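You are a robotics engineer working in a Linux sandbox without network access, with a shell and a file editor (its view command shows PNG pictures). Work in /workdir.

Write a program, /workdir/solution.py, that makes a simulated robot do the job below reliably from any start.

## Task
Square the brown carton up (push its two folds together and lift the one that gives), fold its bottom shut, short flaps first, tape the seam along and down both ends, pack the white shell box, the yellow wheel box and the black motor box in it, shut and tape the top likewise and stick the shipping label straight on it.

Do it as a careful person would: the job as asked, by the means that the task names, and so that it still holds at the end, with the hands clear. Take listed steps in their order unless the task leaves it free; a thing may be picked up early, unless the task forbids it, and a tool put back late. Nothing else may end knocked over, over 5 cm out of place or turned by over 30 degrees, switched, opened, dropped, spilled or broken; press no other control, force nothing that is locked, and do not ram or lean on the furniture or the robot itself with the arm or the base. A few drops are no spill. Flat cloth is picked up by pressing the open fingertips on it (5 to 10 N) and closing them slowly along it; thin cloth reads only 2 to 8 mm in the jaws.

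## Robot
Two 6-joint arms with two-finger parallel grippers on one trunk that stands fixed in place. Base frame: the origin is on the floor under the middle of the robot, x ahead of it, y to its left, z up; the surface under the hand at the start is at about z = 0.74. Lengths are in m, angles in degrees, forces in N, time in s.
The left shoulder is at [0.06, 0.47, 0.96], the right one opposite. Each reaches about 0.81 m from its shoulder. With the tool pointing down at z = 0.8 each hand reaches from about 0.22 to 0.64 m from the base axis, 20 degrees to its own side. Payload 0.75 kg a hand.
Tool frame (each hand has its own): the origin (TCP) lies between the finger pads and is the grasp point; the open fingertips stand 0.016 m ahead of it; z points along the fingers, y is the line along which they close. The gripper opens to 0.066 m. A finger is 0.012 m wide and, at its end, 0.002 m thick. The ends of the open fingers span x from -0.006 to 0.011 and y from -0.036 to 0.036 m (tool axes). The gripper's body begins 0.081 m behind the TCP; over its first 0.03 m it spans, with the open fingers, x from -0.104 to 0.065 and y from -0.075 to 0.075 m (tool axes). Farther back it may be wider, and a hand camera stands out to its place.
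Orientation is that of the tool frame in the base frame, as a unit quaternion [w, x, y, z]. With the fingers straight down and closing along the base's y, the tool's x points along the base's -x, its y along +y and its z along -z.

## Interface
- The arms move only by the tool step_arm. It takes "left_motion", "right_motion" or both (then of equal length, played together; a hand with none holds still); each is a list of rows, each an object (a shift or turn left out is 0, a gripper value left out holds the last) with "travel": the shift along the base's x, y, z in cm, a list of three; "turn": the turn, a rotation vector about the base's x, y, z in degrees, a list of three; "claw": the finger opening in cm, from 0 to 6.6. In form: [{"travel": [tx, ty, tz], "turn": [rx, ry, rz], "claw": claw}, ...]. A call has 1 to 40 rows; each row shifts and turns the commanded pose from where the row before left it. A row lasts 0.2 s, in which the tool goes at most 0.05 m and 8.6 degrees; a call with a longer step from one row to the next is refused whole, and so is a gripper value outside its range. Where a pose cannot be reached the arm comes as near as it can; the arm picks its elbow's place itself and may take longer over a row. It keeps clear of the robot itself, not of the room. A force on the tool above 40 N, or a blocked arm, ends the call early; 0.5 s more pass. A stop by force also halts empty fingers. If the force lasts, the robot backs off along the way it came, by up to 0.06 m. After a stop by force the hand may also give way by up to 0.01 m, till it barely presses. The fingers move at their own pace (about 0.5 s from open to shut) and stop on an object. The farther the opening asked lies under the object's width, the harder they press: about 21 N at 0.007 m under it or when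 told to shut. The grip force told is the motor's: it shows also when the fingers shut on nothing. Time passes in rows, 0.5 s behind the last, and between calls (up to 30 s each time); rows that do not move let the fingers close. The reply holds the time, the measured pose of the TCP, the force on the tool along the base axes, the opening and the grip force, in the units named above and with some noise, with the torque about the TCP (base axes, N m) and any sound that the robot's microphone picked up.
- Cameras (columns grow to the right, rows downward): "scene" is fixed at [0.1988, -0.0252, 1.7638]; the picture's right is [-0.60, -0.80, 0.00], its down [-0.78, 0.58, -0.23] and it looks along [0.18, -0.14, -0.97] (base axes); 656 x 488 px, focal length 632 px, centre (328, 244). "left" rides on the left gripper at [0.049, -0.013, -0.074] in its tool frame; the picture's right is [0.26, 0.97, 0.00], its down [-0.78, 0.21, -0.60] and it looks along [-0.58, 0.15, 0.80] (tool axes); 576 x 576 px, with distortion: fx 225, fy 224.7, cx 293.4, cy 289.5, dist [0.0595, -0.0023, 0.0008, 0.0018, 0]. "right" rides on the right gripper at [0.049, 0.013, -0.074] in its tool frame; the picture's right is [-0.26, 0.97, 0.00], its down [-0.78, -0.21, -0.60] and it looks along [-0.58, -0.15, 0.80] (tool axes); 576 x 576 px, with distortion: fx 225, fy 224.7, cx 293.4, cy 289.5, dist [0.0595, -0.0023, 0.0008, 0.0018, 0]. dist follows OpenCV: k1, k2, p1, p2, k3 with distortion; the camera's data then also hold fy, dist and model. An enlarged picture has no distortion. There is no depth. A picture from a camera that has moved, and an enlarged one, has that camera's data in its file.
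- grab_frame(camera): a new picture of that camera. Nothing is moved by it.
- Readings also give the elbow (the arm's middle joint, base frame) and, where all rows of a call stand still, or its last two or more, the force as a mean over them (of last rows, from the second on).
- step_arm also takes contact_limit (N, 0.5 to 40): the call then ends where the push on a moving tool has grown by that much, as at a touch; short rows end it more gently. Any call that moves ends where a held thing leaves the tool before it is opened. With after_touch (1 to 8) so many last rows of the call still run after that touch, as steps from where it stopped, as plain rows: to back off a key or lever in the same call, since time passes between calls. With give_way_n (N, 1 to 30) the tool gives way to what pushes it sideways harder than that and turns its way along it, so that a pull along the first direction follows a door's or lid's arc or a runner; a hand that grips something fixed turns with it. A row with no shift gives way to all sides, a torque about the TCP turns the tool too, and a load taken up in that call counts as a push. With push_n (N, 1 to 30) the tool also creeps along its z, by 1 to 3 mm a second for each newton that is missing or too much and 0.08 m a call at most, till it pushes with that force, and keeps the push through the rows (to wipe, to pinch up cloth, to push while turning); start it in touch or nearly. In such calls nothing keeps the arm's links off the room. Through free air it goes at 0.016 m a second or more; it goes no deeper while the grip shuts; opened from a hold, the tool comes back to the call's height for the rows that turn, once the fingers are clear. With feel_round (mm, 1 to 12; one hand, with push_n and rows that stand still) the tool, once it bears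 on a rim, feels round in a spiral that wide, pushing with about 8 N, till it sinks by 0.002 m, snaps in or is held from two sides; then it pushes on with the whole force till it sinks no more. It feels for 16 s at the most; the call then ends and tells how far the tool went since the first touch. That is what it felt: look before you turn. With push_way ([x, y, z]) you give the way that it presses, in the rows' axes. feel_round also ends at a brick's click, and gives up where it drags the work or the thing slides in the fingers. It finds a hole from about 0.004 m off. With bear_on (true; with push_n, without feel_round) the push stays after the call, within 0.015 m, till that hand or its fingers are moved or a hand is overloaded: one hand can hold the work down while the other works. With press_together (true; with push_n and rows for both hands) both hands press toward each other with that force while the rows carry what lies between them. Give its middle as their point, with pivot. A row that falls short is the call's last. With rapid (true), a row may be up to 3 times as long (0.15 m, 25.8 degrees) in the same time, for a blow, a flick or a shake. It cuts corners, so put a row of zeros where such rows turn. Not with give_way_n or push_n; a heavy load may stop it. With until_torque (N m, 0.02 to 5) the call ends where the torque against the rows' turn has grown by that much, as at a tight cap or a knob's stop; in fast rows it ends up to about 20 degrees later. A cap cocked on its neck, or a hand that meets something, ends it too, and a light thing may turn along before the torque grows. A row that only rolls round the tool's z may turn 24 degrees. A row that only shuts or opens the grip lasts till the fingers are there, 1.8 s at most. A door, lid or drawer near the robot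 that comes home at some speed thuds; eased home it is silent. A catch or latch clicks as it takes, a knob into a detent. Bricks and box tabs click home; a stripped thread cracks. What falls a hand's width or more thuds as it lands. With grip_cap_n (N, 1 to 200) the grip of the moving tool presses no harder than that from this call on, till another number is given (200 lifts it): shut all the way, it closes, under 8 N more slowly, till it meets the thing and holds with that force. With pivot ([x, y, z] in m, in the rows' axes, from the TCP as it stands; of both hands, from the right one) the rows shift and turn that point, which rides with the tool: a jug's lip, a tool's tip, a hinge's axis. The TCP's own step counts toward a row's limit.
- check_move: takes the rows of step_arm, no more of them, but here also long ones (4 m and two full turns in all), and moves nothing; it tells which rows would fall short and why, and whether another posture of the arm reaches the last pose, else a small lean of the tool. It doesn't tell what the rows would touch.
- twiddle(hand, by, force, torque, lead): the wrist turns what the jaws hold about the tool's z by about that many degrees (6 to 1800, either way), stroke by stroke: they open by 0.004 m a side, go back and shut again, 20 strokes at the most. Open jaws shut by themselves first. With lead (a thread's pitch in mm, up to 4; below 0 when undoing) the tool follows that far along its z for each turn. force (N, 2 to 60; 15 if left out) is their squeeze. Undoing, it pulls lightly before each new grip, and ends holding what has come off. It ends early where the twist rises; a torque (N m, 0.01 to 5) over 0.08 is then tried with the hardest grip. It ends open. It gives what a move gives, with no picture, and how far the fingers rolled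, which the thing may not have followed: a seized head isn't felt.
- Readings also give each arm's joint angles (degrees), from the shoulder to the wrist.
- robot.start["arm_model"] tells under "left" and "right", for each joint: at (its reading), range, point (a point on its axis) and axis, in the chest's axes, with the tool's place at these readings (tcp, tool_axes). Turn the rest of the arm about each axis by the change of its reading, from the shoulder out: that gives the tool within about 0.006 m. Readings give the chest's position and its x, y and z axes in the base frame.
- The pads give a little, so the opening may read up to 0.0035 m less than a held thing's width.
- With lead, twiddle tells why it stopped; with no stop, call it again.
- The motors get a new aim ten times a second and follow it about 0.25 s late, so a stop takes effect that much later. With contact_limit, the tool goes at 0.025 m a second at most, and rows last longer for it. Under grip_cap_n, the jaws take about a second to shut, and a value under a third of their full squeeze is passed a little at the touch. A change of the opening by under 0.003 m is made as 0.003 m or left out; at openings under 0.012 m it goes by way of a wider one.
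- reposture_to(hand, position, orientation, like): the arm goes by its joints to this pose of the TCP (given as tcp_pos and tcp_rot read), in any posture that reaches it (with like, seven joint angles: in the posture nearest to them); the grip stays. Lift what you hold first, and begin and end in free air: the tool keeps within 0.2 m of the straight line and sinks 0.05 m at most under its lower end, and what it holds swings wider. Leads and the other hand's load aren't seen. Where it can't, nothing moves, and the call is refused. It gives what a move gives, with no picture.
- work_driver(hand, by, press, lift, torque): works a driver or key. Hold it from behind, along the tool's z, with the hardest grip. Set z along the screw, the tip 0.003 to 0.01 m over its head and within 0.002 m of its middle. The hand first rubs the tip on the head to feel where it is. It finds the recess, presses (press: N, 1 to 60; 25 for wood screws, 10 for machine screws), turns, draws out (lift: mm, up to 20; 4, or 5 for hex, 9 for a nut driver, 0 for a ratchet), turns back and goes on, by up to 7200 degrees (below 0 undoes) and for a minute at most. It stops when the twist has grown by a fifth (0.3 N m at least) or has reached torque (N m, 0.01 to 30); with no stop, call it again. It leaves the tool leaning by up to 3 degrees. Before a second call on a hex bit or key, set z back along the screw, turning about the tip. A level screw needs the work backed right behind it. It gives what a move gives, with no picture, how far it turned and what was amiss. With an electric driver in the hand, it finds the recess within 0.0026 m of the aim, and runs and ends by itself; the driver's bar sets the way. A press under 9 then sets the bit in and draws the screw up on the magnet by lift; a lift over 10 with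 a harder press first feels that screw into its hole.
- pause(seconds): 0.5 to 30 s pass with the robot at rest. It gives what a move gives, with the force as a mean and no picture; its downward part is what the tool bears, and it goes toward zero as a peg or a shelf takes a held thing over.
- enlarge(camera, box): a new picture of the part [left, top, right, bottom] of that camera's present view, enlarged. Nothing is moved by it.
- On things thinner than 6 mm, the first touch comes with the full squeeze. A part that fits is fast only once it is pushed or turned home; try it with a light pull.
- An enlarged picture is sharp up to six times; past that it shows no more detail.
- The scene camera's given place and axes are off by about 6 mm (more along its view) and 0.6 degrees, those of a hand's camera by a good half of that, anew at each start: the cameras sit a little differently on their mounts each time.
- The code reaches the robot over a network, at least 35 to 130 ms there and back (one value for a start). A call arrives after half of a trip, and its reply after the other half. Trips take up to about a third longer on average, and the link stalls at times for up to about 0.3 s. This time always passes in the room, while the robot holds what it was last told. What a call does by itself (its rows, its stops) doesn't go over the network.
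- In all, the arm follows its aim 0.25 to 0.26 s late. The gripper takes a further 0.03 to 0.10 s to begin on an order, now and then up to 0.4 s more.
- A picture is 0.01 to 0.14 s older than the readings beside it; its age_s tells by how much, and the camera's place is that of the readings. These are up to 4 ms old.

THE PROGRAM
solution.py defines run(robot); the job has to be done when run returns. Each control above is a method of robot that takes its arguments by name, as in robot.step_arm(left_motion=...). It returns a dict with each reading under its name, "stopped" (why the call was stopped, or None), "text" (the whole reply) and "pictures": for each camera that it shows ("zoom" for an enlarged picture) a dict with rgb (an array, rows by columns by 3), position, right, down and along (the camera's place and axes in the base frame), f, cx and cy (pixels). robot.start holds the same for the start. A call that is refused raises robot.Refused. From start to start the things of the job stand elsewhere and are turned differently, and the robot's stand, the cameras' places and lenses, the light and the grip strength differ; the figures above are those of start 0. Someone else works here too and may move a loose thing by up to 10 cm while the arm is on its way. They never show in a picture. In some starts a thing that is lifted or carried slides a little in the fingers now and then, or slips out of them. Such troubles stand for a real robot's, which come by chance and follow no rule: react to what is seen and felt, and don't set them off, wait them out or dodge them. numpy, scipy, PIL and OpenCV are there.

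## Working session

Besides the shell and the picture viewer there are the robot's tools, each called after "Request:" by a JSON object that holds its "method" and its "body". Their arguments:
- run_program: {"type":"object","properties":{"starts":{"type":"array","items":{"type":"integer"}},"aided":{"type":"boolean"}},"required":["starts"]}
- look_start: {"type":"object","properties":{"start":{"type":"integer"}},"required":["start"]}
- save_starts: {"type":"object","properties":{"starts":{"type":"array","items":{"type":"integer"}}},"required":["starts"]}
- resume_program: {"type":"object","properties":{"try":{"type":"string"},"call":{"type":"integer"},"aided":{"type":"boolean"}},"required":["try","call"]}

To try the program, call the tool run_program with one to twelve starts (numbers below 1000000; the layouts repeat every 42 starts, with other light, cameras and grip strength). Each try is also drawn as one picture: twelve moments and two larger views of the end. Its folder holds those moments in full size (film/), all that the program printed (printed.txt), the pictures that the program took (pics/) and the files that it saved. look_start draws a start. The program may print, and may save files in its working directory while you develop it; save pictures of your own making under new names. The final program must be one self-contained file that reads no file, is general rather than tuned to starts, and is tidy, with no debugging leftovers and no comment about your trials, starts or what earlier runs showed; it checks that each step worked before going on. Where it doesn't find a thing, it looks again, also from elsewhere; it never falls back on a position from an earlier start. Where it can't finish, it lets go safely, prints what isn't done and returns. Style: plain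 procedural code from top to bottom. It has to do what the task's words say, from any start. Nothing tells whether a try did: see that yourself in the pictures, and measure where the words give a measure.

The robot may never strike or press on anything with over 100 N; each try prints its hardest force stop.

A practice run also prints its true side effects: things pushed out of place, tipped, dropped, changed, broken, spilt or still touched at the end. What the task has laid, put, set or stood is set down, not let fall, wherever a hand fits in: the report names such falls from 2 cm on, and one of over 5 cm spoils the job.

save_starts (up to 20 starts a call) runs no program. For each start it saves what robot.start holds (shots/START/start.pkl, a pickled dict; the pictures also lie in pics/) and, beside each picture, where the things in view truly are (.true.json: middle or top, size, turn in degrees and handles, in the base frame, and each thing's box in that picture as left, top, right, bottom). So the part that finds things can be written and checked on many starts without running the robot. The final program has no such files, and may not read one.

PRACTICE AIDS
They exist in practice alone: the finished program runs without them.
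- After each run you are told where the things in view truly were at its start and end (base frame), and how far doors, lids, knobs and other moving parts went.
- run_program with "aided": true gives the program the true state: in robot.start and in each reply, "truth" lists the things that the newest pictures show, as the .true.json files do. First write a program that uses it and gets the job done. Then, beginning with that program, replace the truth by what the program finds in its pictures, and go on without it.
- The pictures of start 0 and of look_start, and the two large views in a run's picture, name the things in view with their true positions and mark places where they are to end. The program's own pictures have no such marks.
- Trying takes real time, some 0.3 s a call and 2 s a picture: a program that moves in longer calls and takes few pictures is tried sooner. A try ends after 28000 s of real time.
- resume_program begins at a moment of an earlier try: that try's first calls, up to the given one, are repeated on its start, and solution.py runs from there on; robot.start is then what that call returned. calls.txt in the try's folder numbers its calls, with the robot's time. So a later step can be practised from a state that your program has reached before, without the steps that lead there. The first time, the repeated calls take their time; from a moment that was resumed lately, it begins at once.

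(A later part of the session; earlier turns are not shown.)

```bash
cd /workdir; cat dev/flip.py dev/flat.py dev/find.py
```

```text
def clasping(axle, seam, gap=0.0, squeeze=0.0, roll=0.0, lift=0.5):
    """Both hands with the tips of their shut fingers on the carton's end walls, leaning toward the robot by roll."""
    return {hand: pushing(hand, axle + (0.115 + gap) * out, rot(seam, roll) @ leaning(out, 43, across(seam)), lift * UP - squeeze * out)
            for hand, out in zip(HANDS, (-seam, seam))}


def both(*stages):
    return {hand: [stage[hand] for stage in stages] for hand in HANDS}


def clasp(axle, seam, roll=0.0):
    travel({hand: (*place, 0.0) for hand, place in clasping(axle + 0.02 * UP, seam, 0.03, 0, roll).items()}, 1.02)
    swing(clasping(axle, seam, 0.012, 0, roll))
    follow(both(clasping(axle, seam, 0, 3, roll), clasping(axle, seam, 0, 10, roll)), speed=0.04)


def unclasp(axle, seam):
    follow(both(clasping(axle, seam), clasping(axle, seam, 0.02), clasping(axle + 0.1 * UP, seam, 0.03)))


def lay_over(middle, seam, goal):
    """Lifts the carton and tilts it away from the robot, then rolls it over its lowest edge onto its side."""
    turned = heading(SEAM)
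    axle = level(middle - 0.025 * across(seam), TABLE + 0.148)

    def stage(onward, height, lift):
        return clasping(level(goal + onward * across(turned), TABLE + height), turned, 0, 10, 0, lift)

    clasp(axle, seam, 40)
    follow(both(clasping(axle + 0.02 * UP, seam, 0, 10, 32), stage(-0.06, 0.195, 0.5)), speed=0.03, spin=15)
    follow(both(stage(-0.06, 0.178, -1), stage(-0.02, 0.174, -1.5), stage(0.018, 0.16, -1.5), stage(0.025, 0.13, -1), stage(0.022, 0.102, 0)),
           speed=0.03)
    unclasp(level(goal + 0.022 * across(turned), TABLE + 0.104), turned)


TIP = np.array([0.0, 0.0, 0.016])
SPOT, SEAM = np.array([0.368, -0.145, TABLE]), -45  # the place and bearing at which both hands get at the carton best


def tip_of(hand, aside=0.0):
    p, R = pose(hand)
    return p + R @ (TIP + [0, aside, 0])


def pushing(hand, tip, R, push, aside=0.0):
    """The pose to aim at, so that a fingertip stands at a point and exerts a force there."""
    point = TIP + [0, aside, 0]
    return exerting(hand, tip - R @ point, R, (np.asarray(push, float), point))


def drag(*points):
    """Slides the flat carton by a fingertip pressed on it."""
    R = slant(45, 12)
    points = [level(point, TABLE + 0.012) for point in points]
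    travel({"right": (points[0] + 0.02 * UP - R @ TIP, R, 0.0)}, 0.88)
    way = [pushing("right", two, R, 2.8 * unit(two - one) - 7 * UP) for one, two in zip(points, points[1:])]
    follow({"right": [pushing("right", points[0], R, -7 * UP)] + way}, speed=0.06)
    go("right", *pushing("right", points[-1] + 0.03 * UP, R, 0 * UP))


def drag_flat(middle, along, goal, yaw):
    """Pulls the flat carton by its middle, and then swings its right end round."""
    turn = yaw - bearing(along)
    pivot = goal - 0.02 * heading(yaw)
    if np.linalg.norm(level(pivot + 0.02 * along - middle, 0)) > 0.006:
        drag(middle - 0.02 * along, pivot)
    if abs(turn) > 2:
        drag(*[pivot + 0.16 * rot(UP, turn * share) @ along for share in (0, 0.33, 0.67, 1)])


def left_fold(middle, along, shear):
    """Where the left hand stops the carton, a little toward the robot from the middle of the fold."""
    return level(middle - (0.111 + 0.075 * cos(shear)) * along - 0.02 * across(along), TABLE + 0.002)


def suits_squaring(middle, yaw):
    """How well the hands get at a flat carton that lies there, and how free it is to rise: 1 at best."""
    along = heading(yaw)
    fold, things = left_fold(middle, along, 0), others()
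    worths = [1.0]
    for hand, out, tip, tilt in (("left", -along, fold - 0.01 * along, 45), ("left", -along, fold - 0.015 * along, 38),
                                 ("left", -along, fold - 0.06 * along + 0.06 * UP, 38),
                                 ("right", along, fold + 0.387 * along + 0.02 * across(along), 38)):
        R = leaning(out, tilt, -across(along))
        worths += [ease(hand, tip - R @ TIP, R) / 0.6, room((tip - R @ TIP, R, 0.02), things, False) / 0.02]
    ends = np.linspace(-0.107, 0.147, 12)[:, None, None] * across(along)
    sweep = np.linspace(0, 1, 12)[:, None] * np.array([0.372 * along, 0.153 * UP, 0.108 * (UP - along)])[:, None]
    points = (fold - 0.009 * along + ends + sweep.reshape(-1, 3)).reshape(-1, 3)
    return min(*worths, *((distance_to(thing, points).min() + 0.004) / 0.02 for thing in [PLATFORM, *things]))


def place_for_squaring():
    def liking(place):
        (x, y, _), yaw = place
        return -2 * abs(x - 0.375) - abs(y + 0.16) / 2 - abs(yaw + 92) / 100

    places = [(np.array([x, y, TABLE]), yaw) for x in (0.32, 0.335, 0.35, 0.375) for y in np.arange(-0.24, -0.03, 0.015)
              for yaw in (-86, -91, -96)]
    best, most = None, -9.0
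    for place in sorted(places, key=liking, reverse=True):
        worth = suits_squaring(*place) + liking(place) if 1 + liking(place) > most else most
        if worth > most:
            best, most = place, worth
    return best


def square_up(middle, along, angle):
    """Pushes the two folds together and lifts the right one over, so far that the carton springs back square."""
    fold = left_fold(middle, along, angle) - 0.008 * along
    hinge, radius = fold + 0.219 * along + 0.02 * across(along), 0.149
    outer = np.sign(leaning(along, 38, -across(along))[:, 1] @ along) / 2

    def stop(out, push, tilt=38, up=0.0):
        return pushing("left", fold - out * along + up * UP, leaning(-along, tilt, -across(along)), push)

    def catch(tip, push, angle):
        """The outer finger pushes the fold; once the carton has opened, the other one comes down on its top."""
        tilt, width = np.interp(angle, [16, 38, 78, 136], [25, 38, 38, 18]), np.interp(angle, [16, 38], [0.048, 0.02])
        return *pushing("right", tip, leaning(along, tilt, -across(along)), push, outer * width), width

    def arc(angle, inward, downward, out=0.0):
        return catch(hinge + (radius + out) * (cos(angle) * along + sin(angle) * UP), -inward * along - downward * UP, angle)

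    def squeeze(stages):
        return follow({"left": [stop(0.003, inward * along - 6 * UP, np.interp(angle, [30, 75], [38, 45]))
                                for angle, inward, _ in stages], "right": [arc(*stage) for stage in stages]}, speed=0.08)

    def fingertip_now():
        return tip_of("right", outer * opening("right"))

    beside = hinge + 0.176 * along
    travel({"left": (*stop(0.004, 0 * UP, up=0.02), 0.0), "right": catch(beside + 0.02 * UP, 0 * UP, 0)})
    follow({"left": [stop(0.004, -6 * UP)], "right": [catch(beside, -7 * UP, 0)]}, speed=0.06)
    fold[2], hinge[2] = tip_of("left")[2], fingertip_now()[2]
    untrim("right")
    follow({"left": [stop(0.004, -6 * UP)], "right": [arc(angle, 0, 0, 0.022)]})
    settle("right", tolerance=0.0007, tries=3)
    stages = [(3.5, 9, 0), (4.5, 15, 0), (7, 21, 0), (11, 23, 0), (16, 20, 1), (22, 14, 2), (30, 9, 3), (38, 7, 4), (60, 5, 5)]
    if squeeze([(angle, 4, 0), (angle, 8, 0)] + [stage for stage in stages if stage[0] > angle] + [(max(angle, 78), 5, 8)]):
        return
    for _ in range(3):
        sunk = radius - math.hypot(*(fingertip_now() - hinge) @ np.array([along, UP]).T)
        radius -= sunk
        if sunk < 0.004:
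            break
        squeeze([(max(angle, 78), 5, 8)])
    if squeeze([(91, 4, 16)]):
        return
    follow({"left": [stop(0.03, 0 * UP, up=0.01), stop(0.06, 0 * UP, up=0.06), stop(0.16, 0 * UP, up=0.13)]})
    follow({"right": [arc(100, 3, 16), arc(112, 2, 13), arc(124, 1, 10), arc(136, 0, 8)]}, speed=0.08)
    pause(15)
    follow({"right": [arc(angle, 0, 0) for angle in (125, 110, 95, 85)] + [arc(85, 0, 0, 0.04)]}, speed=0.1)


def pitched(pitch, forward):
    """The fingers point forward and down, one above the other."""
    return tool_axes(forward * cos(pitch) - UP * sin(pitch), forward * sin(pitch) + UP * cos(pitch))


def stand_up(edge, back, tall, side):
    """Takes the lying carton by the edge of its upper flap and stands it with that end up and that flap on this side.

    Tells whether it held on.
    """
    askew = rot([0, 1, 0], np.clip(bearing(back) - 15, 0, 30))

    def tipped(pitch, forward=back):
        return pitched(pitch, forward) @ rot(UP, 180) @ askew

    ahead = unit(level(tipped(22)[:, 2], 0))
    travel({"right": (edge - 0.04 * ahead + 0.03 * UP, tipped(30), 0.06)})
    reach("right", edge - 0.03 * ahead + 0.004 * UP, tipped(22))
    pinch = edge + 0.016 * back - 0.002 * UP
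    go("right", pinch, speed=0.08)
    if grip("right", 0.0) < 0.0012:
        grip("right", 0.05)
        shift("right", 0.03 * UP - 0.05 * ahead)
        return False
    out = side * across(heading(SEAM))
    end, over = level(SPOT + WIDTH * out, TABLE + tall - 0.016), np.array([0.4, SPOT[1], TABLE + tall + 0.07])
    untrim("right")
    way = [(pinch + (over - pinch) * [share ** 2, share ** 2, share], tipped(22 + 64 * share)) for share in (0.25, 0.5, 0.75, 1)]
    follow({"right": way + [(level(end, over[2]), tipped(88, out)), (end + 0.02 * UP, tipped(91, out))]}, speed=0.12)
    settle("right")
    go("right", end - 0.003 * UP, speed=0.05)
    held = opening("right") > 0.0012
    grip("right", 0.03)
    shift("right", 0.06 * UP)
    return held


NEAR, WIDE = [0.004, 0.004, 0.002, 2], [0.009, 0.009, 0.002, 5]  # how far a guess may be off in place and bearing
HEIGHTS = {"feeder": 0.075, "white": 0.034, "yellow": 0.015, "black": 0.018,  # of their middles, on the table
           "gun": 0.029, "fallen gun": 0.029, "overturned gun": 0.021}
BEARINGS = {"feeder": range(-45, 46, 4), "white": range(-90, 90, 4), "yellow": range(-90, 90, 5), "black": range(-90, 90, 6),
            "gun": range(-48, 49, 4), "fallen gun": range(0, 360, 4), "overturned gun": range(0, 360, 4)}
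LEFT_PART, RIGHT_PART = (np.array([0.43, 0.13, TABLE]), (0.27, 0.3)), (np.array([0.38, -0.4, TABLE]), (0.2, 0.36))
PLATFORM_PART, GUN_PART = (np.array([0.02, 0.0, 0.833]), (0.15, 0.25)), (np.array([0.45, -0.45, TABLE]), (0.26, 0.3))
SURE = 0.3  # the least match at which a thing counts as seen


def clearest(shape, x, pics):
    return sorted(pics, key=lambda pic: -len(traced(shape, x, [], pic)[0]))[:5]


def locate(shape, centre, span, yaws, pics):
    """Where within that span of the centre a shape matches the pictures best, and how well."""
    guesses = candidates(shape, centre, span, yaws, pics)
    return max((fit(shape, x, NEAR, clearest(shape, x, pics)) for x in guesses), key=lambda found: found[1])


def refit(shape, guess, pics, spread=WIDE):
    return fit(shape, fit(shape, guess, spread, pics)[0], np.array(spread) * 0.4, pics)


def accept(name, x, quality):
    if quality > SURE:
        S["things"].update(solids_of(name, x))
    return quality > SURE


def find(name, pics):
    """Measures where a thing lies, in the neighbourhood of its last known place; tells whether it is there."""
    shape, guess = shape_of(name), numbers_of(S["things"][name])
    x, quality = refit(shape, guess, pics)
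    if quality < SURE + 0.08 or "gun" in name:  # the gun's round roll matches at any bearing
        yaws = guess[3] + np.array(BEARINGS.get(name, range(-30, 31, 4)))
        x, quality = max((x, quality), locate(shape, guess[:3], (0.13, 0.13), yaws, pics), key=lambda found: found[1])
    return accept(name, x, quality)


def look_over(target, turn):
    """Pictures of a part of the table, from above and from three sides."""
    hand, side = ("left", 130) if target[1] > -0.1 else ("right", -130)
    rest(*HANDS)
    return [sight("scene")] + [look(target, 0.38, 28, 1.08, **{hand: side + turn + step})[0] for step in (-60, 0, 60)]


def haunts(name):
    """The parts of the scene in which a thing may lie."""
    if name in BOX_SIZES and "carton" in S:
        floor = [] if S["carton"]["lying"] else [(level(S["carton"]["middle"], FLOOR), (0.08, 0.08))]
        return [LEFT_PART, PLATFORM_PART, RIGHT_PART] + floor
    return [RIGHT_PART if name == "gun" else GUN_PART if "gun" in name else LEFT_PART]


def search(*names, pics=None):
    """Looks for a thing, which goes by one of these names, wherever it may lie, and again from elsewhere; tells which name fits."""
    for offset, turn in ((0, 0), (0.14, 30), (-0.14, -30), (0, 60)):
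        found = []
        for centre, span in haunts(names[0]):
            views = pics or look_over(centre + offset * heading(90), turn)
            found += [(name, *locate(shape_of(name), centre + HEIGHTS[name] * UP, span, BEARINGS[name], views)) for name in names]
        name, x, quality = max(found, key=lambda one: one[2])
        if accept(name, x, quality):
            return name
        pics = None
    raise Trouble(f"the {names[0]}{' box' * (name in BOX_SIZES)} can't be found")


def fit_carton(guess, pics):
    """The carton's state, near a guess of it, that matches the pictures best; and how well it does."""
    shape, spread = carton_shape(guess), np.array([0.018, 0.018, 0.003, 6, 5, *np.where(guess["flaps"] < 89, 7, 2)])
    if guess["shear"] < 10:
        spread[4:] = 1
    x, quality = refit(shape, carton_numbers(guess), clearest(shape, carton_numbers(guess), pics), spread)
    return carton_from(x, guess["lying"], guess["far"]), quality


def find_carton(guesses, pics, span=(0.12, 0.12)):
    """Measures how the carton stands, which one of the guesses tells roughly, likeliest first; tells whether it was found."""
    doubts = [0] + [0.03] * len(guesses[1:])
    found = [(*fit_carton(guess, pics), doubt) for guess, doubt in zip(guesses, doubts)]
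    sure = 0.32 if min(guess["shear"] for guess in guesses) < 10 else 0.255
    for guess, doubt in zip(guesses, doubts):
        if max(quality - doubt for _, quality, doubt in found) < sure + 0.04:
            numbers = carton_numbers(guess)
            x, _ = locate(carton_shape(guess), numbers[:3], span, numbers[3] + np.arange(-42, 43, 3), pics)
            found.append((*fit_carton(carton_from(np.r_[x, numbers[4:]], guess["lying"], guess["far"]), pics), doubt))
    carton, quality, _ = max(found, key=lambda one: one[1] - one[2])
    if quality > sure:
        S["carton"] = carton
    return quality > sure


def look_at_carton(carton, turn, hands=HANDS):
    middle = carton["middle"]
    view = (middle, 0.36, 32, 1.0) if carton["lying"] else (middle + 0.0505 * UP, 0.3, 42, middle[2] + 0.19)
    return look(*view, **{hand: 90 + turn if hand == "left" else -90 - turn for hand in hands})


def spot_carton(*guesses, hands=HANDS):
    """Looks at the carton, and again from elsewhere; tells whether it was found in one of these states."""
    pics = []
    for turn in (20 * guesses[0]["lying"], 55, -30):
        pics += look_at_carton(guesses[0], turn, hands)
        if len(pics) > 1 and find_carton(guesses, pics):
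            return True
    return False


def see_carton(*guesses):
    """The carton, found as it was or in one of these states: where it is expected, or else anywhere."""
    guesses = guesses or [S["carton"]]
    for turn in (0, 40):
        if spot_carton(*guesses) or find_carton(guesses, look_over(guesses[0]["middle"], turn), (0.2, 0.2)):
            return S["carton"]
    raise Trouble("the carton can't be found")


def expected(**changes):
    return {**S["carton"], **changes}


def standing():
    """The middle of the standing carton's rim, and the way that its seam runs."""
    return S["carton"]["middle"] + 0.0505 * UP, S["carton"]["axes"][:, 0]


def tape_contrast(pics):
    """How much more orange than the board beside it the seam looks, at spots along it and down both ends."""
    (rim, seam), bodies = standing(), wired(carton_boards(S["carton"]))[1]
    spots = [(x, 0.005) for x in (-0.09, -0.045, 0, 0.045, 0.09)] + [(-0.118, -0.021), (0.118, -0.021)]
    crosswise = np.outer([-0.05, -0.009, 0.009, 0.05], rot(UP, S["carton"]["shear"]) @ seam)
    contrast = np.zeros(len(spots))
    for (k, (x, height)), pic in itertools.product(enumerate(spots), pics):
        points = rim + x * seam + height * UP + crosswise
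        pixels = np.float32(project(pic, points))[None]
        if cv2.remap(pic["mask"], pixels, None, cv2.INTER_NEAREST).all() and not hidden(pic["position"], points, bodies).any():
            colours = np.log(cv2.remap(cv2.blur(pic["rgb"], (3, 3)), pixels, None, cv2.INTER_LINEAR)[0] + 10.0)
            orange = colours[:, 0] - colours[:, 2]
            contrast[k] = max(contrast[k], orange[1:3].min() - orange[[0, 3]].mean())
    return contrast


def tape_seen():
    """Whether a strip runs along the seam and down both ends."""
    rim, seam = standing()
    pics = [sight(hand) for hand in HANDS]
    for turn in (0, 25):
        travel({hand: viewpoint(hand, rim + 0.11 * out, bearing(out) + turn, 0.24, 48) for hand, out in zip(HANDS, (-seam, seam))},
               rim[2] + 0.12)
        pics += [sight(hand) for hand in HANDS]
        if tape_contrast(pics).min() > 0.08:
            return True
    return False


def see_gun():
    """Measures how the gun sits in the right hand; tells whether it was seen there."""
    (p, R), (handle, axes) = pose("right"), S["gun"]

    def seated(x):
        turned = from_rotvec(x[3:]) @ axes
        return handle + x[:3] + 0.05 * (axes - turned)[:, 0], turned

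    def shape(x):
        return gun_shape(p + R @ seated(x)[0], R @ seated(x)[1])

    pic = sight("right")
    for wider in (1, 2, 3):
        x, quality = refit(shape, np.zeros(6), [pic], wider * np.array([0.004, 0.0015, 0.004, 2, 3, 3]))
        if quality > SURE:
            S["gun"] = seated(x)
            return True
    return False
```

```bash
cd /workdir; cat dev/spy.py | head -125; cat dev/ra.py; cut -c1-200 runs/132_start28/log.txt | tail -50
```

```text
TRUE_NAMES={"white":"white shell box","yellow":"yellow wheel box","black":"black motor box","feeder":"shipping label","gun":"red tape gun","fallen gun":"red tape gun","overturned gun":"red tape gun","label":"shipping label"}
SHIFT=np.zeros(3)
def listed(name): return any(t["name"]==name for t in S.get("truth",[]))
_note=note
def note(reply):
    _note(reply)
    if "truth" in reply: S["truth"]=reply["truth"]
    if "truth" in reply and "pictures" in reply and reply["pictures"]:
        for t in reply["truth"]: S.setdefault("seen",{})[t["name"]]={**t,"call":getattr(S["robot"],"n",0)}
    return reply
def fresh(name,calls=8):
    t=S.get("seen",{}).get(name)
    return t if t and t.get("call",0)>=S["robot"].n-calls else None
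def true_carton(lying):
    d={n[13:]:fresh(n) for n in S.get("seen",{}) if n.startswith("brown carton") and "inside" not in n and fresh(n) and "centre" in fresh(n)}
    th=[180-d[k]["now"] if k=="back wall" else d[k]["now"] for k in d if k.endswith(" wall") and "now" in d[k]]
    if len(d)<4 or not th: return None
    th=np.mean(th)
    slope=np.array([cos(th),sin(th),0]); N={"left":np.cross(slope,UP),"front":np.array([0,1.,0])}; N["right"]=-N["left"]; N["back"]=-N["front"]
    O={"left":np.array([0.11,0,0]),"right":np.array([-0.11,0,0]),"front":0.075*slope,"back":-0.075*slope}
    src=[];dst=[]
    for k,t in d.items():
        side=k.split()[0] if k else "front"; o=O[side]+0.0018*N[side]
        if k.endswith("flap"):
            z=UP if "bottom" in k else -UP; o=o+0.0505*z+0.038*(z*cos(t["now"])-N[side]*sin(t["now"]))
        src.append(o); dst.append(t["centre"])
    src=np.array(src,float); dst=np.array(dst); R=Rotation.align_vectors(dst-dst.mean(0),src-src.mean(0))[0].as_matrix(); m=dst.mean(0)-R@src.mean(0)
    if not lying: sz=np.sign(R[2,2]); sx=np.sign(R[:,0]@heading(SEAM)); sy=sx*sz
    else: sy=np.sign(R[2,1]); sz=-np.sign(R[0,2]); sx=sy*sz
    A=R*[sx,sy,sz]; end="bottom" if sz>0 else "top"; far="top" if sz>0 else "bottom"
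    order=(["left","right"][::int(sx)])+(["front","back"][::int(sy)])
    flaps=np.array([d[n+" "+end+" flap"]["now"] if n+" "+end+" flap" in d else np.nan for n in order])
    fars=[d[n+" "+far+" flap"]["now"] for n in order if n+" "+far+" flap" in d]
    X=unit(level(A[:,0],0)); B=np.column_stack([X,across(X),UP]) if not lying else np.column_stack([X,UP,-across(X)])
    return dict(middle=m,axes=B,shear=th if sx*sy>0 else 180-th,flaps=flaps,far=fars,tilt=np.linalg.norm(rotvec(A@B.T)))
def ints(v,k=1): return "["+" ".join("-" if np.isnan(a) else "%d"%round(a*k) for a in v)+"]"
QUAL=[]
_accept=accept
def accept(name,x,quality):
    t=fresh(TRUE_NAMES[name],30 if S["step"]=="bearings" else 4); out="no truth"
    if t:
        c=np.array(t["handles"][0] if "gun" in name else t["centre"]); yaw=t["yaw"]+90*(name in("feeder","label"))
        out="err %s %.1f"%(ints(x[:3]-c,1e3),(x[3]-yaw+90)%180-90)+(" TILT %.0f"%t["tilt"] if t["tilt"]>3 else "")
    old=S["things"].get(name)
    print("   %s %s %.0f q%.2f %s"%(name,ints(x[:3],1e3),x[3],quality,out),"moved "+ints(x[:3]-old["centre"],1e3) if old else "")
    return _accept(name,x,quality)
_find=find
def find(name,pics):
    log_look("thing",pics,S["things"][name],fresh(TRUE_NAMES[name]),name=name); return _find(name,pics)
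_search=search
def search(*names,pics=None):
    if pics is None: print("SEARCH",names)
    elif names[0]=="feeder": log_look("survey",pics,None,dict(S.get("seen",{})))
    return _search(*names,pics=pics)
_fit_carton=fit_carton
def fit_carton(guess,pics):
    r=_fit_carton(guess,pics); QUAL.append(r[1]); return r
_find_carton=find_carton
def find_carton(guesses,pics,*a):
    QUAL.clear(); ok=_find_carton(guesses,pics,*a); c=S.get("carton",guesses[0]); t=true_carton(c["lying"])
    if len(pics)<12: log_look("carton",pics,list(guesses),t,found=ok)
    out="   %s %s %.1f th%.0f %s q%s"%(("lie" if c["lying"] else "std") if ok else "NOT FOUND",ints(c["middle"],1e3),bearing(c["axes"][:,0]),c["shear"],ints(c["flaps"]),ints(QUAL,100))
    if t: out+=" err %s %.1f %.0f %s"%(ints(c["middle"]-t["middle"],1e3),bearing(c["axes"][:,0])-bearing(t["axes"][:,0]),c["shear"]-t["shear"],ints(c["flaps"]-t["flaps"]))+(" TILT %.0f"%t["tilt"] if t["tilt"]>3 else ""); S["true_carton"]=t
    print(out); return ok
_tape_contrast=tape_contrast
def tape_contrast(pics):
    r=_tape_contrast(pics); log_look("tape",pics,None,None); print("   tape",ints(r,100)); return r
_roll=roll
def roll(rim,seam,*stages,**k):
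    S["frame"]=rim,seam; r=_roll(rim,seam,*stages,**k)
    gl("%.0f,%.0f" % (1000 * stages[-1][0], 1000 * stages[-1][1]) + ",%.0f" % max(np.abs(stages[-1][3:5] or [0]))); return r
_press_wall=press_wall
def press_wall(rim,seam,end,height,pitch):
    r=_press_wall(rim,seam,end,height,pitch); print("   wall",end,pitch,ints([height,r,pried()*10],1e3)); return r
def watch(name,tag=None,limit=1500):
    f=globals()[name]
    def g(*a,**k):
        if S["last"]["t"]>globals().get("LIMIT",1500) and name in("shut","square_up","move_box"): raise SystemError("out of time")
        S["step"]=tag or S.get("step"); r=f(*a,**k); mark(name+(" %s"%r if isinstance(r,(bool,np.bool_)) else "")); return r
    globals()[name]=g
for n in "get_bearings clear_table square stand seal turn_over pack stick_label".split(): watch(n,n.replace("get_",""))
for n in "place_flat square_up stand_up crease_short_flaps catch_short_flaps shut fetch_gun tape_far_end tape_top lay_tape retrieve_gun bring_gun_home lay_over take_label lay_label".split(): watch(n)
_refit=refit
def refit(*a):
    r=_refit(*a); S["quality"]=r[1]; return r
_sight=sight
LASTPIC=[None]
def sight(camera):
    LASTPIC[0]=_sight(camera); return LASTPIC[0]
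_see_gun=see_gun
def see_gun():
    before=S["gun"]; r=_see_gun(); log_look("held",LASTPIC[:],before,fresh("red tape gun",1),pose=pose("right"),seen=S["gun"])
    if "frame" in S and fresh("red tape gun",1): print("     seen",ints(roller_place(*S["frame"]),1e3),"true",ints(truth_roller(False)[0],1e3),file=SIDE)
    if not r: print("   GUN NOT SEEN q%.2f"%S["quality"])
    return r
def truth_roller(zoom=True):
    rim,X=S["frame"]
    if zoom: zoom_at("scene",rim+roller_place(rim,X)[0]*X,0.36)
    p,R=pose("right"); t=fresh("red tape gun",1); tc=true_carton(False) or S.get("true_carton")
    if not t or not tc: return np.full(3,np.nan),S["carton"],np.full(3,np.nan)
    c=np.array(t["centre"]); hh=np.array(t["handles"][0]); d=unit(c-hh); w=unit(np.cross(d,-R[:,1])); u=rot(w,-10.7)@d
    return (hh+np.column_stack([u,np.cross(w,u),w])@ROLLER-tc["middle"]-0.0505*UP)@tc["axes"],tc,w@tc["axes"]
def gl(tag):
    if not globals().get("ZOOM"):
        rim,X=S["frame"]; print("%-11s"%tag,S["robot"].n,"est",ints(roller_place(rim,X),1e3),"o%.1f"%(1e3*opening("right")),"M",ints([np.dot(S["last"]["right_torque"],across(X))],100)," ".join(S["heard"]-{"heard"}),file=SIDE); return
    rim,X=S["frame"]; r,tc,w=truth_roller(); L=np.column_stack([X,across(X),UP]); G=S["gun"][1]
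    print("%-11s"%tag,S["robot"].n,"est",ints(roller_place(rim,X),1e3),"true",ints(r,1e3),"o%.1f"%(1e3*opening("right")),"M",ints([np.dot(S["last"]["right_torque"],L[:,1])],100),"c",ints((tc["middle"]+0.0505*UP-rim)@tc["axes"],1e3)," ".join(S["heard"]-{"heard"}),file=None if globals().get("GL") else SIDE)
def peek(tag,cams=("scene",),lying=False):
    """dev: a picture for the truth, and one line of state"""
    for c in cams: LASTPIC[0]=_raw_view(c)
    S["seen"]={n:t for n,t in S.get("seen",{}).items() if t.get("call",0)>S["robot"].n-len(cams)}
    t=true_carton(lying); out="%-8s %d "%(tag,S["robot"].n)+" ".join("%s e%s F%s o%.0f g%.0f"%(h[0],ints(miss(h),1e3),ints(force(h)),opening(h)*1e3,S["last"][h+"_gripper_force"]) for h in HANDS)
    if t: out+=" | %s %.1f th%.0f %s"%(ints(t["middle"],1e3),bearing(t["axes"][:,0]),t["shear"],ints(t["flaps"]))+(" TILT %.0f"%t["tilt"] if t["tilt"]>2 else "")
    print(out)
def peek2(tag,cams=("scene","right")):
    """as peek, in the carton's axes"""
    for c in cams: _raw_view(c)
    S["seen"]={n:t for n,t in S.get("seen",{}).items() if t.get("call",0)>S["robot"].n-len(cams)}; A=S["carton"]["axes"]
    t=true_carton(False) if cams else None; out="%-7s"%tag+" ".join("%s e%s F%s g%.0f"%(h[0],ints(miss(h)@A,1e3),ints(force(h)@A),S["last"][h+"_gripper_force"]) for h in HANDS)
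    if t: out+=" | %s %.1f th%.0f %s"%(ints((t["middle"]-S["carton"]["middle"])@A,1e3),bearing(t["axes"][:,0])-bearing(A[:,0]),t["shear"],ints(t["flaps"]))+(" TILT %.0f"%t["tilt"] if t["tilt"]>2 else "")
    print(out)
"""ra.py run a b: aims, true(corrected) poses and trims in the estimated carton's axes"""
import sys,re,pickle
exec(open('/workdir/dev/pt.py').read())
run,a,b=sys.argv[1],int(sys.argv[2]),int(sys.argv[3])
log={n:k for n,_,_,k in pickle.load(open(f'/workdir/runs/{run}/aims.pkl','rb'))}
for blk in open(f'/workdir/runs/{run}/texts.txt').read().split('--- ')[1:]:
    n=int(blk.split()[0])
    if a<=n<=b and 'left_tcp_pos' in blk and 'step_arm' in blk[:20] and n in log:
        S.update(pickle.loads(log[n])); S["last"]={m[1]:eval(m[2]) for m in re.finditer(r'^((?:left|right)_[a-z_ ]+): (.*)$',blk,re.M)}
        rim,seam=standing(); A=np.column_stack([seam,across(seam),UP])
        print(n," | ".join("%s %s e%s r%s F%s o%.0f"%(h[0],ints((pose(h)[0]-rim)@A,1e3),ints(miss(h)@A,1e3),ints(rotvec(pose(h)[1]@S["aim"][h][1].T)@A),ints(force(h)@A),1e3*opening(h)) for h in HANDS),"STOP" if "stopped" in blk else "")
## MARK square_up call 175 t=338.5
   lie [359 -24 816] -96.2 th90 [0 1 1 0] q[44 25 24 10] err [1 4 -2] 0.5 0 [0 1 1 0]
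## MARK square call 179 t=344.2
## MARK stand_up True call 191 t=373.0
   std [377 -157 866] -45.4 th78 [-1 0 0 -6] q[39] err [1 5 -1] 0.4 0 [-1 0 -1 0]
## MARK stand call 195 t=380.0
## MARK crease_short_flaps True call 202 t=391.8
   std [373 -158 865] -45.3 th90 [56 57 -1 -5] q[38 23] err [1 3 -2] 0.4 0 [0 1 -1 1]
## MARK catch_short_flaps True call 222 t=415.4
   std [372 -158 864] -43.2 th88 [89 95 57 28] q[36 32] err [3 6 -2] 0.3 0 [0 -9 1 0]
   std [376 -153 864] -42.9 th88 [89 89 28 89] q[35] err [1 4 -1] 0.3 0 [-1 -1 -3 -1]
   std [373 -156 865] -42.8 th88 [90 90 90 89] q[45 37] err [2 5 -1] 0.4 0 [0 0 1 -2]
## MARK shut True call 263 t=470.1
   gun [303 -475 765] 8 q0.60 err [5 3 -4] 0.6 moved [-1 0 -1]
## MARK fetch_gun True call 276 t=502.3
   wall 1 50 [-40 43 0]
   wall 1 50 [-10 15 0]
## MARK tape_far_end call 292 t=520.1
## MARK tape_top call 320 t=550.0
   wall -1 -78 [-2 17 0]
   wall -1 -78 [-24 34 0]
  !! call 344 heard: snap
## MARK lay_tape True call 345 t=582.6
   gun [303 -480 765] 12 q0.60 err [5 2 -4] 0.5 moved [0 -5 0]
## MARK bring_gun_home call 360 t=615.0
   std [371 -154 865] -43.7 th87 [90 90 89 90] q[39] err [1 3 -2] 0.4 0 [0 0 -1 0]
   tape [74 75 79 79 79 86 89]
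## MARK seal call 371 t=630.5
## MARK lay_over call 381 t=657.4
   lie [385 -117 816] -44.3 th93 [0 1 -2 2] q[45] err [2 4 -3] 0.6 0 [0 0 -1 -]
## MARK stand_up True call 397 t=689.8
   std [370 -149 792] -44.9 th92 [0 1 -11 0] q[40] err [2 4 -1] 0.4 -0 [0 0 0 -1]
## MARK stand call 402 t=695.8
## MARK turn_over call 402 t=695.8
   std [364 -153 790] -43.2 th92 [-2 1 -50 -51] q[41] err [2 4 -3] 0.6 -0 [-2 0 -1 0]
   white [-84 0 865] -90 q0.66 err [-1 0 -2] 1.0 moved [-1 0 -3]
   white [333 -185 787] -43 q0.44 err [1 4 6] 0.9 moved [-6 -5 0]
   std [364 -153 790] -43.3 th92 [0 1 -50 -51] q[39] err [2 3 -3] 0.6 -0 [0 0 -1 0]
   yellow [4 42 846] -90 q0.59 err [-1 0 -2] 0.5 moved [-1 -1 -4]
   yellow [359 -93 760] 136 q0.53 err [1 3 -2] 0.4 moved [-1 0 -7]
   std [364 -153 790] -43.2 th92 [0 1 -50 -51] q[38] err [2 3 -2] 0.6 -0 [0 0 -1 0]
   black [7 -65 846] -90 q0.51 err [0 2 -5] 0.4 moved [-1 2 -4]
   black [393 -229 769] -223 q0.29 err [-26 -48 4] -87.7 moved [-29 -55 -3]
SEARCH ('black',)
   black [295 -147 758] 46 q0.25 err [-124 34 -7] 1.4 moved [-127 26 -14]
   black [419 -177 765] 47 q0.26 err [0 4 0] 2.1 moved [-3 -3 -7]
   black [387 -230 758] 46 q0.29 err [-32 -49 -7] 0.9 moved [-36 -57 -14]
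   black [386 -230 759] 46 q0.28 err [-33 -49 -6] 1.1 moved [-36 -57 -13]
Stopped, as the black box can't be found. Not done: packing the boxes, shutting and taping the top, sticking the label on.
## END call 699 rss 360
```

```bash
cd /workdir; cut -c1-200 runs/132_start27/log.txt; for s in 0 10 16 20 23 25; do echo "== $s"; awk '/MARK turn_over/,/MARK pack/' runs/132_start$s/log.txt | grep -v std | cut -c1-120; done
```

```text
   feeder [496 307 818] 1 q0.45 err [10 0 3] -0.8 
   gun [354 -428 773] 6 q0.50 err [6 0 4] -0.6 
   white [216 423 774] -90 q0.39 err [-270 281 0] -61.4 
   yellow [308 133 757] -75 q0.45 err [9 0 2] -0.8 
   black [406 257 760] -70 q0.39 err [10 -1 2] 0.1 
   lie [468 -136 749] -86.3 th2 [0 0 -1 0] q[19 40] err [6 -2 2] -0.7 -0 [0 - -1 -]
## MARK get_bearings call 37 t=50.6
   white [320 399 775] -181 q0.30 err [-166 257 1] 28.4 moved [104 -23 1]
   white [333 369 774] 180 q0.43 err [-153 227 0] 28.6 moved [13 -30 -1]
   white [337 359 774] 180 q0.35 err [-149 217 0] 28.7 moved [5 -10 0]
   white [339 355 774] 180 q0.34 err [-147 213 0] 28.6 moved [2 -4 0]
SEARCH ('white',)
   white [495 141 776] -29 q0.45 err [9 -1 2] 0.2 moved [156 -213 3]
   white [495 141 777] -29 q0.61 err [9 -1 3] 0.1 moved [-1 -1 1]
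   white [-85 -1 871] -90 q0.61 err [5 5 4] -0.4 moved [-2 -1 4]
   yellow [308 134 758] -75 q0.56 err [9 1 3] -0.6 moved [0 1 2]
   yellow [5 44 853] -90 q0.54 err [6 4 5] -0.3 moved [-1 -1 5]
   black [406 257 757] -70 q0.51 err [10 -1 -1] -0.2 moved [0 -1 -3]
   black [4 -70 853] -90 q0.47 err [5 2 2] -0.2 moved [-2 -5 2]
## MARK clear_table call 145 t=259.7
   lie [468 -137 749] -86.3 th1 [0 0 0 0] q[35 35] err [6 -3 2] -0.5 -1 [0 0 0 0]
   lie [378 -59 748] -89.7 th1 [0 -1 0 0] q[34 34] err [7 -2 2] -0.5 -1 [- -1 0 0]
   lie [377 -59 748] -89.7 th1 [0 0 1 -1] q[34 34] err [7 -2 2] -0.5 -1 [- 0 1 -1]
   lie [377 -59 748] -89.6 th1 [0 0 1 -1] q[34 34] err [7 -2 2] -0.4 -1 [- 0 1 -1]
   lie [377 -59 749] -89.6 th1 [0 0 1 -1] q[34 34] err [7 -1 2] -0.4 -1 [- 0 1 -1]
## MARK place_flat call 184 t=336.8
## MARK square_up call 196 t=378.2
   lie [386 26 819] -89.4 th93 [-1 0 1 -4] q[38 20 9 15] err [7 1 0] -0.5 0 [-1 0 1 -4]
## MARK square call 200 t=383.5
## MARK stand_up True call 214 t=412.1
   std [380 -153 871] -45.9 th78 [1 -2 1 -8] q[34] err [6 0 5] -0.4 -0 [1 -2 1 -2]
## MARK stand call 218 t=418.7
## MARK crease_short_flaps True call 225 t=430.3
   std [377 -153 870] -45.9 th90 [56 57 0 -8] q[34 26] err [5 0 4] -0.6 0 [0 1 -1 -1]
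## MARK catch_short_flaps True call 245 t=452.9
   std [377 -154 868] -43.5 th88 [87 95 57 29] q[32 27] err [7 1 2] -1.1 -0 [-2 -9 0 0]
   std [381 -148 869] -42.2 th88 [89 89 32 90] q[35] err [5 0 3] -0.5 0 [-1 -1 -1 0]
   std [379 -151 868] -41.9 th88 [89 90 90 88] q[39 30] err [7 1 2] -0.2 -0 [-1 0 0 -2]
## MARK shut True call 288 t=507.2
   gun [354 -429 771] 7 q0.57 err [6 -1 2] -0.4 moved [0 -1 -2]
  !! call 293 stopped in row 4 (right hand): the held thing left the tool; the commanded pose is now the measured one
   GUN NOT SEEN q0.18
   gun [363 -443 772] 20 q0.56 err [5 -1 3] -0.8 moved [9 -14 1]
   gun [363 -443 772] 20 q0.57 err [5 -1 3] -0.9 moved [0 0 0]
   gun [361 -436 772] 18 q0.56 err [5 0 3] -0.6 moved [-2 7 0]
## MARK fetch_gun True call 338 t=620.9
   wall 1 50 [-40 50 0]
   wall 1 50 [-10 17 0]
## MARK tape_far_end call 353 t=635.7
## MARK tape_top call 381 t=663.9
   wall -1 -78 [-2 0 0]
   wall -1 -78 [-24 0 0]
   wall -1 -78 [-24 0 0]
   wall -1 -78 [-15 0 0]
   wall -1 -78 [-24 0 0]
  !! call 460 heard: snap
## MARK lay_tape True call 461 t=735.7
   gun [358 -439 772] 19 q0.57 err [5 -1 3] -0.4 moved [4 -10 1]
## MARK bring_gun_home call 477 t=768.2
   std [383 -163 869] -39.3 th87 [90 90 90 89] q[31] err [6 1 3] -0.5 -0 [0 1 3 2]
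   tape [75 70 70 70 71 1 84]
   tape [75 70 70 70 71 1 84]
  !! call 495 left hand out of reach, approached as far as the arm can: row 4 (row 4: the arm is stretched; short by 0.015 m and 0.0 degrees)
   std [382 -163 869] -39.4 th87 [90 90 89 89] q[33 26 25 23] err [6 1 2] -0.6 0 [0 0 2 2]
   std [386 -163 869] -39.1 th88 [90 90 90 89] q[33 35] err [8 0 3] -0.1 1 [1 0 3 2]
## MARK shut True call 528 t=827.8
   gun [358 -439 772] 19 q0.56 err [5 -1 3] -0.4 moved [0 0 0]
## MARK fetch_gun True call 541 t=858.5
   wall 1 50 [-40 45 3]
   wall 1 50 [-10 15 3]
## MARK tape_far_end call 556 t=874.0
## MARK tape_top call 584 t=902.7
   wall -1 -78 [-2 9 3]
   wall -1 -78 [-24 33 6]
  !! call 613 heard: snap
## MARK lay_tape True call 614 t=937.6
   gun [361 -432 772] 18 q0.56 err [6 -1 3] -0.2 moved [7 -3 1]
## MARK bring_gun_home call 628 t=968.5
   std [382 -164 869] -39.4 th87 [90 89 89 90] q[32] err [6 1 3] -0.4 0 [0 0 2 2]
   tape [76 71 70 72 73 87 83]
## MARK seal call 640 t=984.7
## MARK lay_over call 648 t=1009.5
   lie [391 -110 817] -44.1 th93 [0 0 4 0] q[39] err [8 1 -2] -0.1 0 [0 -2 2 -]
## MARK stand_up True call 668 t=1044.3
   std [376 -140 800] -44.5 th93 [0 0 1 4] q[29 30] err [6 1 4] -0.5 -0 [0 -1 14 3]
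## MARK stand call 672 t=1049.3
## MARK turn_over call 672 t=1049.3
   std [378 -139 797] -44.2 th92 [1 1 -48 -50] q[32] err [8 3 1] -0.3 -1 [1 -1 -2 1]
   white [-86 -5 864] -90 q0.55 err [5 1 -3] -0.2 moved [-1 -4 -7]
   white [346 -174 784] 135 q0.40 err [7 -1 1] -0.7 moved [-6 -8 -3]
   std [370 -147 797] -44.2 th92 [1 0 -44 -54] q[32] err [4 -2 1] -0.5 -0 [1 -1 1 -3]
   yellow [4 42 846] -90 q0.47 err [6 2 -2] -0.2 moved [-1 -2 -7]
   yellow [367 -85 770] 134 q0.41 err [8 -1 3] -0.6 moved [0 1 3]
   std [371 -147 796] -44.1 th92 [1 0 -45 -54] q[30] err [4 -2 0] -0.3 -0 [1 -1 1 -4]
   black [4 -69 843] -89 q0.44 err [5 4 -8] 0.5 moved [0 1 -10]
   black [428 -168 770] -134 q0.32 err [9 0 1] -0.5 moved [-1 0 -1]
   std [370 -147 796] -44.1 th92 [1 0 -45 -54] q[30] err [4 -2 0] -0.3 -0 [1 -1 1 -3]
   std [362 -156 800] -43.7 th92 [1 0 -18 1] q[31 26] err [4 -2 4] -0.4 -0 [1 -1 2 -5]
   std [361 -157 798] -43.3 th92 [1 0 -30 -10] q[24 32 24 28] err [4 -2 2] -0.4 -0 [1 -1 2 -4]
   std [353 -165 800] -42.3 th92 [1 0 -16 1] q[25 28 23 29] err [3 -2 4] -0.4 -0 [1 -1 2 -5]
   std [352 -165 798] -42.0 th92 [0 0 -27 -8] q[25 25 25 31] err [4 -2 2] -0.3 -0 [0 -1 2 -1]
## MARK pack call 791 t=1280.1
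## MARK crease_short_flaps True call 798 t=1294.9
   NOT FOUND [352 -165 798] -42.0 th92 [0 0 -27 -8] q[24 26 24 26] err [6 0 2] -2.0 -0 [-55 -56 2 -1]
   NOT FOUND [352 -165 798] -42.0 th92 [0 0 -27 -8] q[24 21 24 20] err [6 0 2] -2.0 -0 [-55 -56 2 -1]
   NOT FOUND [352 -165 798] -42.0 th92 [0 0 -27 -8] q[23 23 23 22] err [6 0 2] -2.0 -0 [-55 -56 2 -1]
   std [350 -168 797] -40.7 th92 [57 55 2 -9] q[29 26 29 27] err [4 -3 1] -0.6 -1 [1 -1 31 -3]
  !! call 838 stopped in row 2 (left hand): the arm was blocked (hand on something outside); the commanded pose is now the measured one
## MARK catch_short_flaps False call 841 t=1370.3
## MARK shut False call 841 t=1370.3
   std [374 -188 798] -28.6 th89 [58 57 -7 2] q[16 20 35 26] err [4 -2 3] -0.4 -0 [0 1 4 -2]
## MARK crease_short_flaps True call 853 t=1387.9
   std [369 -187 800] -29.7 th89 [60 62 -7 -1] q[35 35] err [3 -2 4] -0.5 -0 [-1 3 4 -5]
## MARK catch_short_flaps True call 873 t=1410.6
   std [373 -189 796] -27.6 th89 [85 95 57 7] q[33 22] err [6 -1 0] -0.2 -1 [-3 -9 0 -3]
   std [375 -183 800] -27.6 th90 [90 90 17 92] q[38] err [6 2 5] -0.2 0 [0 0 -2 1]
   std [376 -188 796] -26.7 th89 [90 90 92 91] q[41 31] err [6 -2 1] -0.1 -1 [0 0 2 0]
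## MARK shut True call 916 t=1463.5
   gun [361 -432 773] 18 q0.57 err [6 -1 4] -0.3 moved [0 0 0]
## MARK fetch_gun True call 930 t=1496.1
   wall 1 46 [-40 46 3]
   wall 1 46 [-10 17 3]
## MARK tape_far_end call 945 t=1512.3
## MARK tape_top call 973 t=1538.9
   wall -1 -76 [-2 0 6]
   wall -1 -70 [-32 32 9]
  !! call 1001 heard: snap
## MARK lay_tape True call 1002 t=1572.7
   gun [359 -442 772] 18 q0.56 err [5 -1 3] -0.6 moved [5 -14 1]
## MARK bring_gun_home call 1016 t=1603.8
   std [375 -187 797] -27.2 th90 [90 90 90 90] q[35] err [5 0 3] -0.6 0 [0 0 -1 0]
   tape [71 68 76 73 76 88 82]
## MARK seal call 1028 t=1621.3
   feeder [494 306 821] 1 q0.58 err [8 -1 6] -0.8 moved [-2 -1 2]
   feeder [495 306 815] 1 q0.28 err [9 -1 0] -0.7 moved [1 -1 -5]
   feeder [495 306 821] 1 q0.58 err [9 -1 6] -1.0 moved [0 0 0]
   feeder [482 304 821] 1 q0.29 err [-4 -3 6] -0.6 moved [-13 -2 0]
   feeder [494 306 821] 1 q0.57 err [8 -1 6] -0.8 moved [0 0 0]
   feeder [492 305 816] 2 q0.27 err [6 -2 1] -0.3 moved [-2 -1 -4]
   feeder [494 306 820] 1 q0.57 err [8 -1 5] -0.9 moved [0 0 0]
   feeder [480 304 821] 1 q0.29 err [-6 -3 6] -0.6 moved [-14 -2 1]
Stopped, as the label can't be taken. Not done: sticking the label on.
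## END call 1060 rss 357
== 0
## MARK turn_over call 361 t=607.0
   white [-84 -1 865] -90 q0.64 err [4 -1 -2] 0.8 moved [0 0 -4]
   white [339 -180 780] 135 q0.56 err [6 4 -1] 0.7 moved [-6 -5 -7]
   yellow [8 45 848] -90 q0.59 err [5 0 0] 0.7 moved [0 -1 -2]
   yellow [372 -84 761] 128 q0.52 err [4 4 -1] 1.0 moved [4 4 -5]
   black [8 -66 848] -90 q0.50 err [6 1 -3] -0.2 moved [1 1 -1]
   black [428 -169 763] -137 q0.48 err [6 4 -2] 0.9 moved [0 2 -9]
## MARK pack call 446 t=768.0
== 10
## MARK turn_over call 419 t=699.1
   white [-82 -1 864] -90 q0.57 err [3 -2 -3] 0.0 moved [1 -2 -5]
   white [333 -193 781] 138 q0.53 err [3 0 0] 0.7 moved [-5 -9 -6]
   yellow [9 39 849] -90 q0.52 err [2 -4 1] -0.1 moved [1 -5 -2]
   yellow [363 -96 763] 127 q0.50 err [2 0 1] -0.0 moved [4 1 -3]
   black [3 -65 847] 88 q0.39 err [3 -1 -4] 0.2 moved [0 0 -1]
   black [418 -181 764] 42 q0.40 err [4 0 -1] 0.1 moved [-3 -3 -8]
## MARK pack call 507 t=862.0
== 16
## MARK turn_over call 346 t=607.2
   white [-86 3 865] 89 q0.57 err [2 -1 -2] -0.6 moved [0 1 -1]
   white [335 -177 779] 134 q0.45 err [3 -4 -2] 0.0 moved [-5 -3 -8]
   yellow [5 42 847] -90 q0.46 err [3 -2 -1] -0.2 moved [0 -3 -3]
   yellow [365 -86 759] 135 q0.42 err [4 -3 -3] -0.4 moved [2 0 -7]
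   black [4 -71 849] -90 q0.41 err [3 -2 -2] 0.4 moved [0 -2 -4]
   black [428 -171 761] -136 q0.36 err [3 -4 -4] 0.1 moved [4 -2 -11]
## MARK pack call 427 t=762.5
== 20
## MARK turn_over call 402 t=704.7
   white [-87 0 867] -90 q0.63 err [-2 -1 0] 0.7 moved [-1 0 1]
   white [336 -180 783] 136 q0.56 err [-1 4 2] 0.3 moved [-6 -2 -4]
   yellow [4 41 850] -90 q0.52 err [-2 0 2] 0.8 moved [0 0 1]
   yellow [360 -87 764] 137 q0.45 err [-1 4 2] 0.7 moved [-3 1 -2]
   black [3 -69 851] -90 q0.47 err [-2 0 0] 0.4 moved [-1 2 3]
   black [425 -169 766] -135 q0.49 err [-1 3 1] 0.2 moved [0 1 -5]
## MARK pack call 515 t=921.0
== 23
## MARK turn_over call 365 t=631.3
   white [-85 -4 870] -90 q0.66 err [-4 1 3] -0.1 moved [-1 0 6]
   white [334 -180 779] 134 q0.52 err [-5 1 -2] -0.6 moved [-6 -2 -8]
   yellow [4 40 850] -91 q0.56 err [-4 1 2] 0.2 moved [-2 -1 4]
   yellow [366 -92 760] 134 q0.46 err [-5 0 -2] -0.6 moved [1 -1 -6]
   black [4 -64 849] -89 q0.51 err [-5 2 -2] -0.1 moved [-2 2 2]
   black [427 -176 763] -137 q0.48 err [-4 0 -2] -0.4 moved [3 -2 -9]
## MARK pack call 449 t=796.5
== 25
## MARK turn_over call 369 t=620.4
   white [-84 -5 866] -90 q0.63 err [-3 0 -1] 0.5 moved [1 -3 -2]
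   white [337 -182 782] -43 q0.62 err [-2 1 1] -0.3 moved [-6 -4 -5]
   yellow [7 40 847] -90 q0.58 err [-2 0 -1] 0.1 moved [1 -3 -2]
   yellow [360 -91 763] 137 q0.50 err [-3 -1 1] -0.3 moved [-4 -1 -3]
   black [7 -66 846] -90 q0.54 err [-2 1 -5] -0.3 moved [2 -1 -5]
   black [422 -176 766] -134 q0.36 err [-3 0 1] 0.6 moved [-4 -4 -5]
## MARK pack call 453 t=778.3
```

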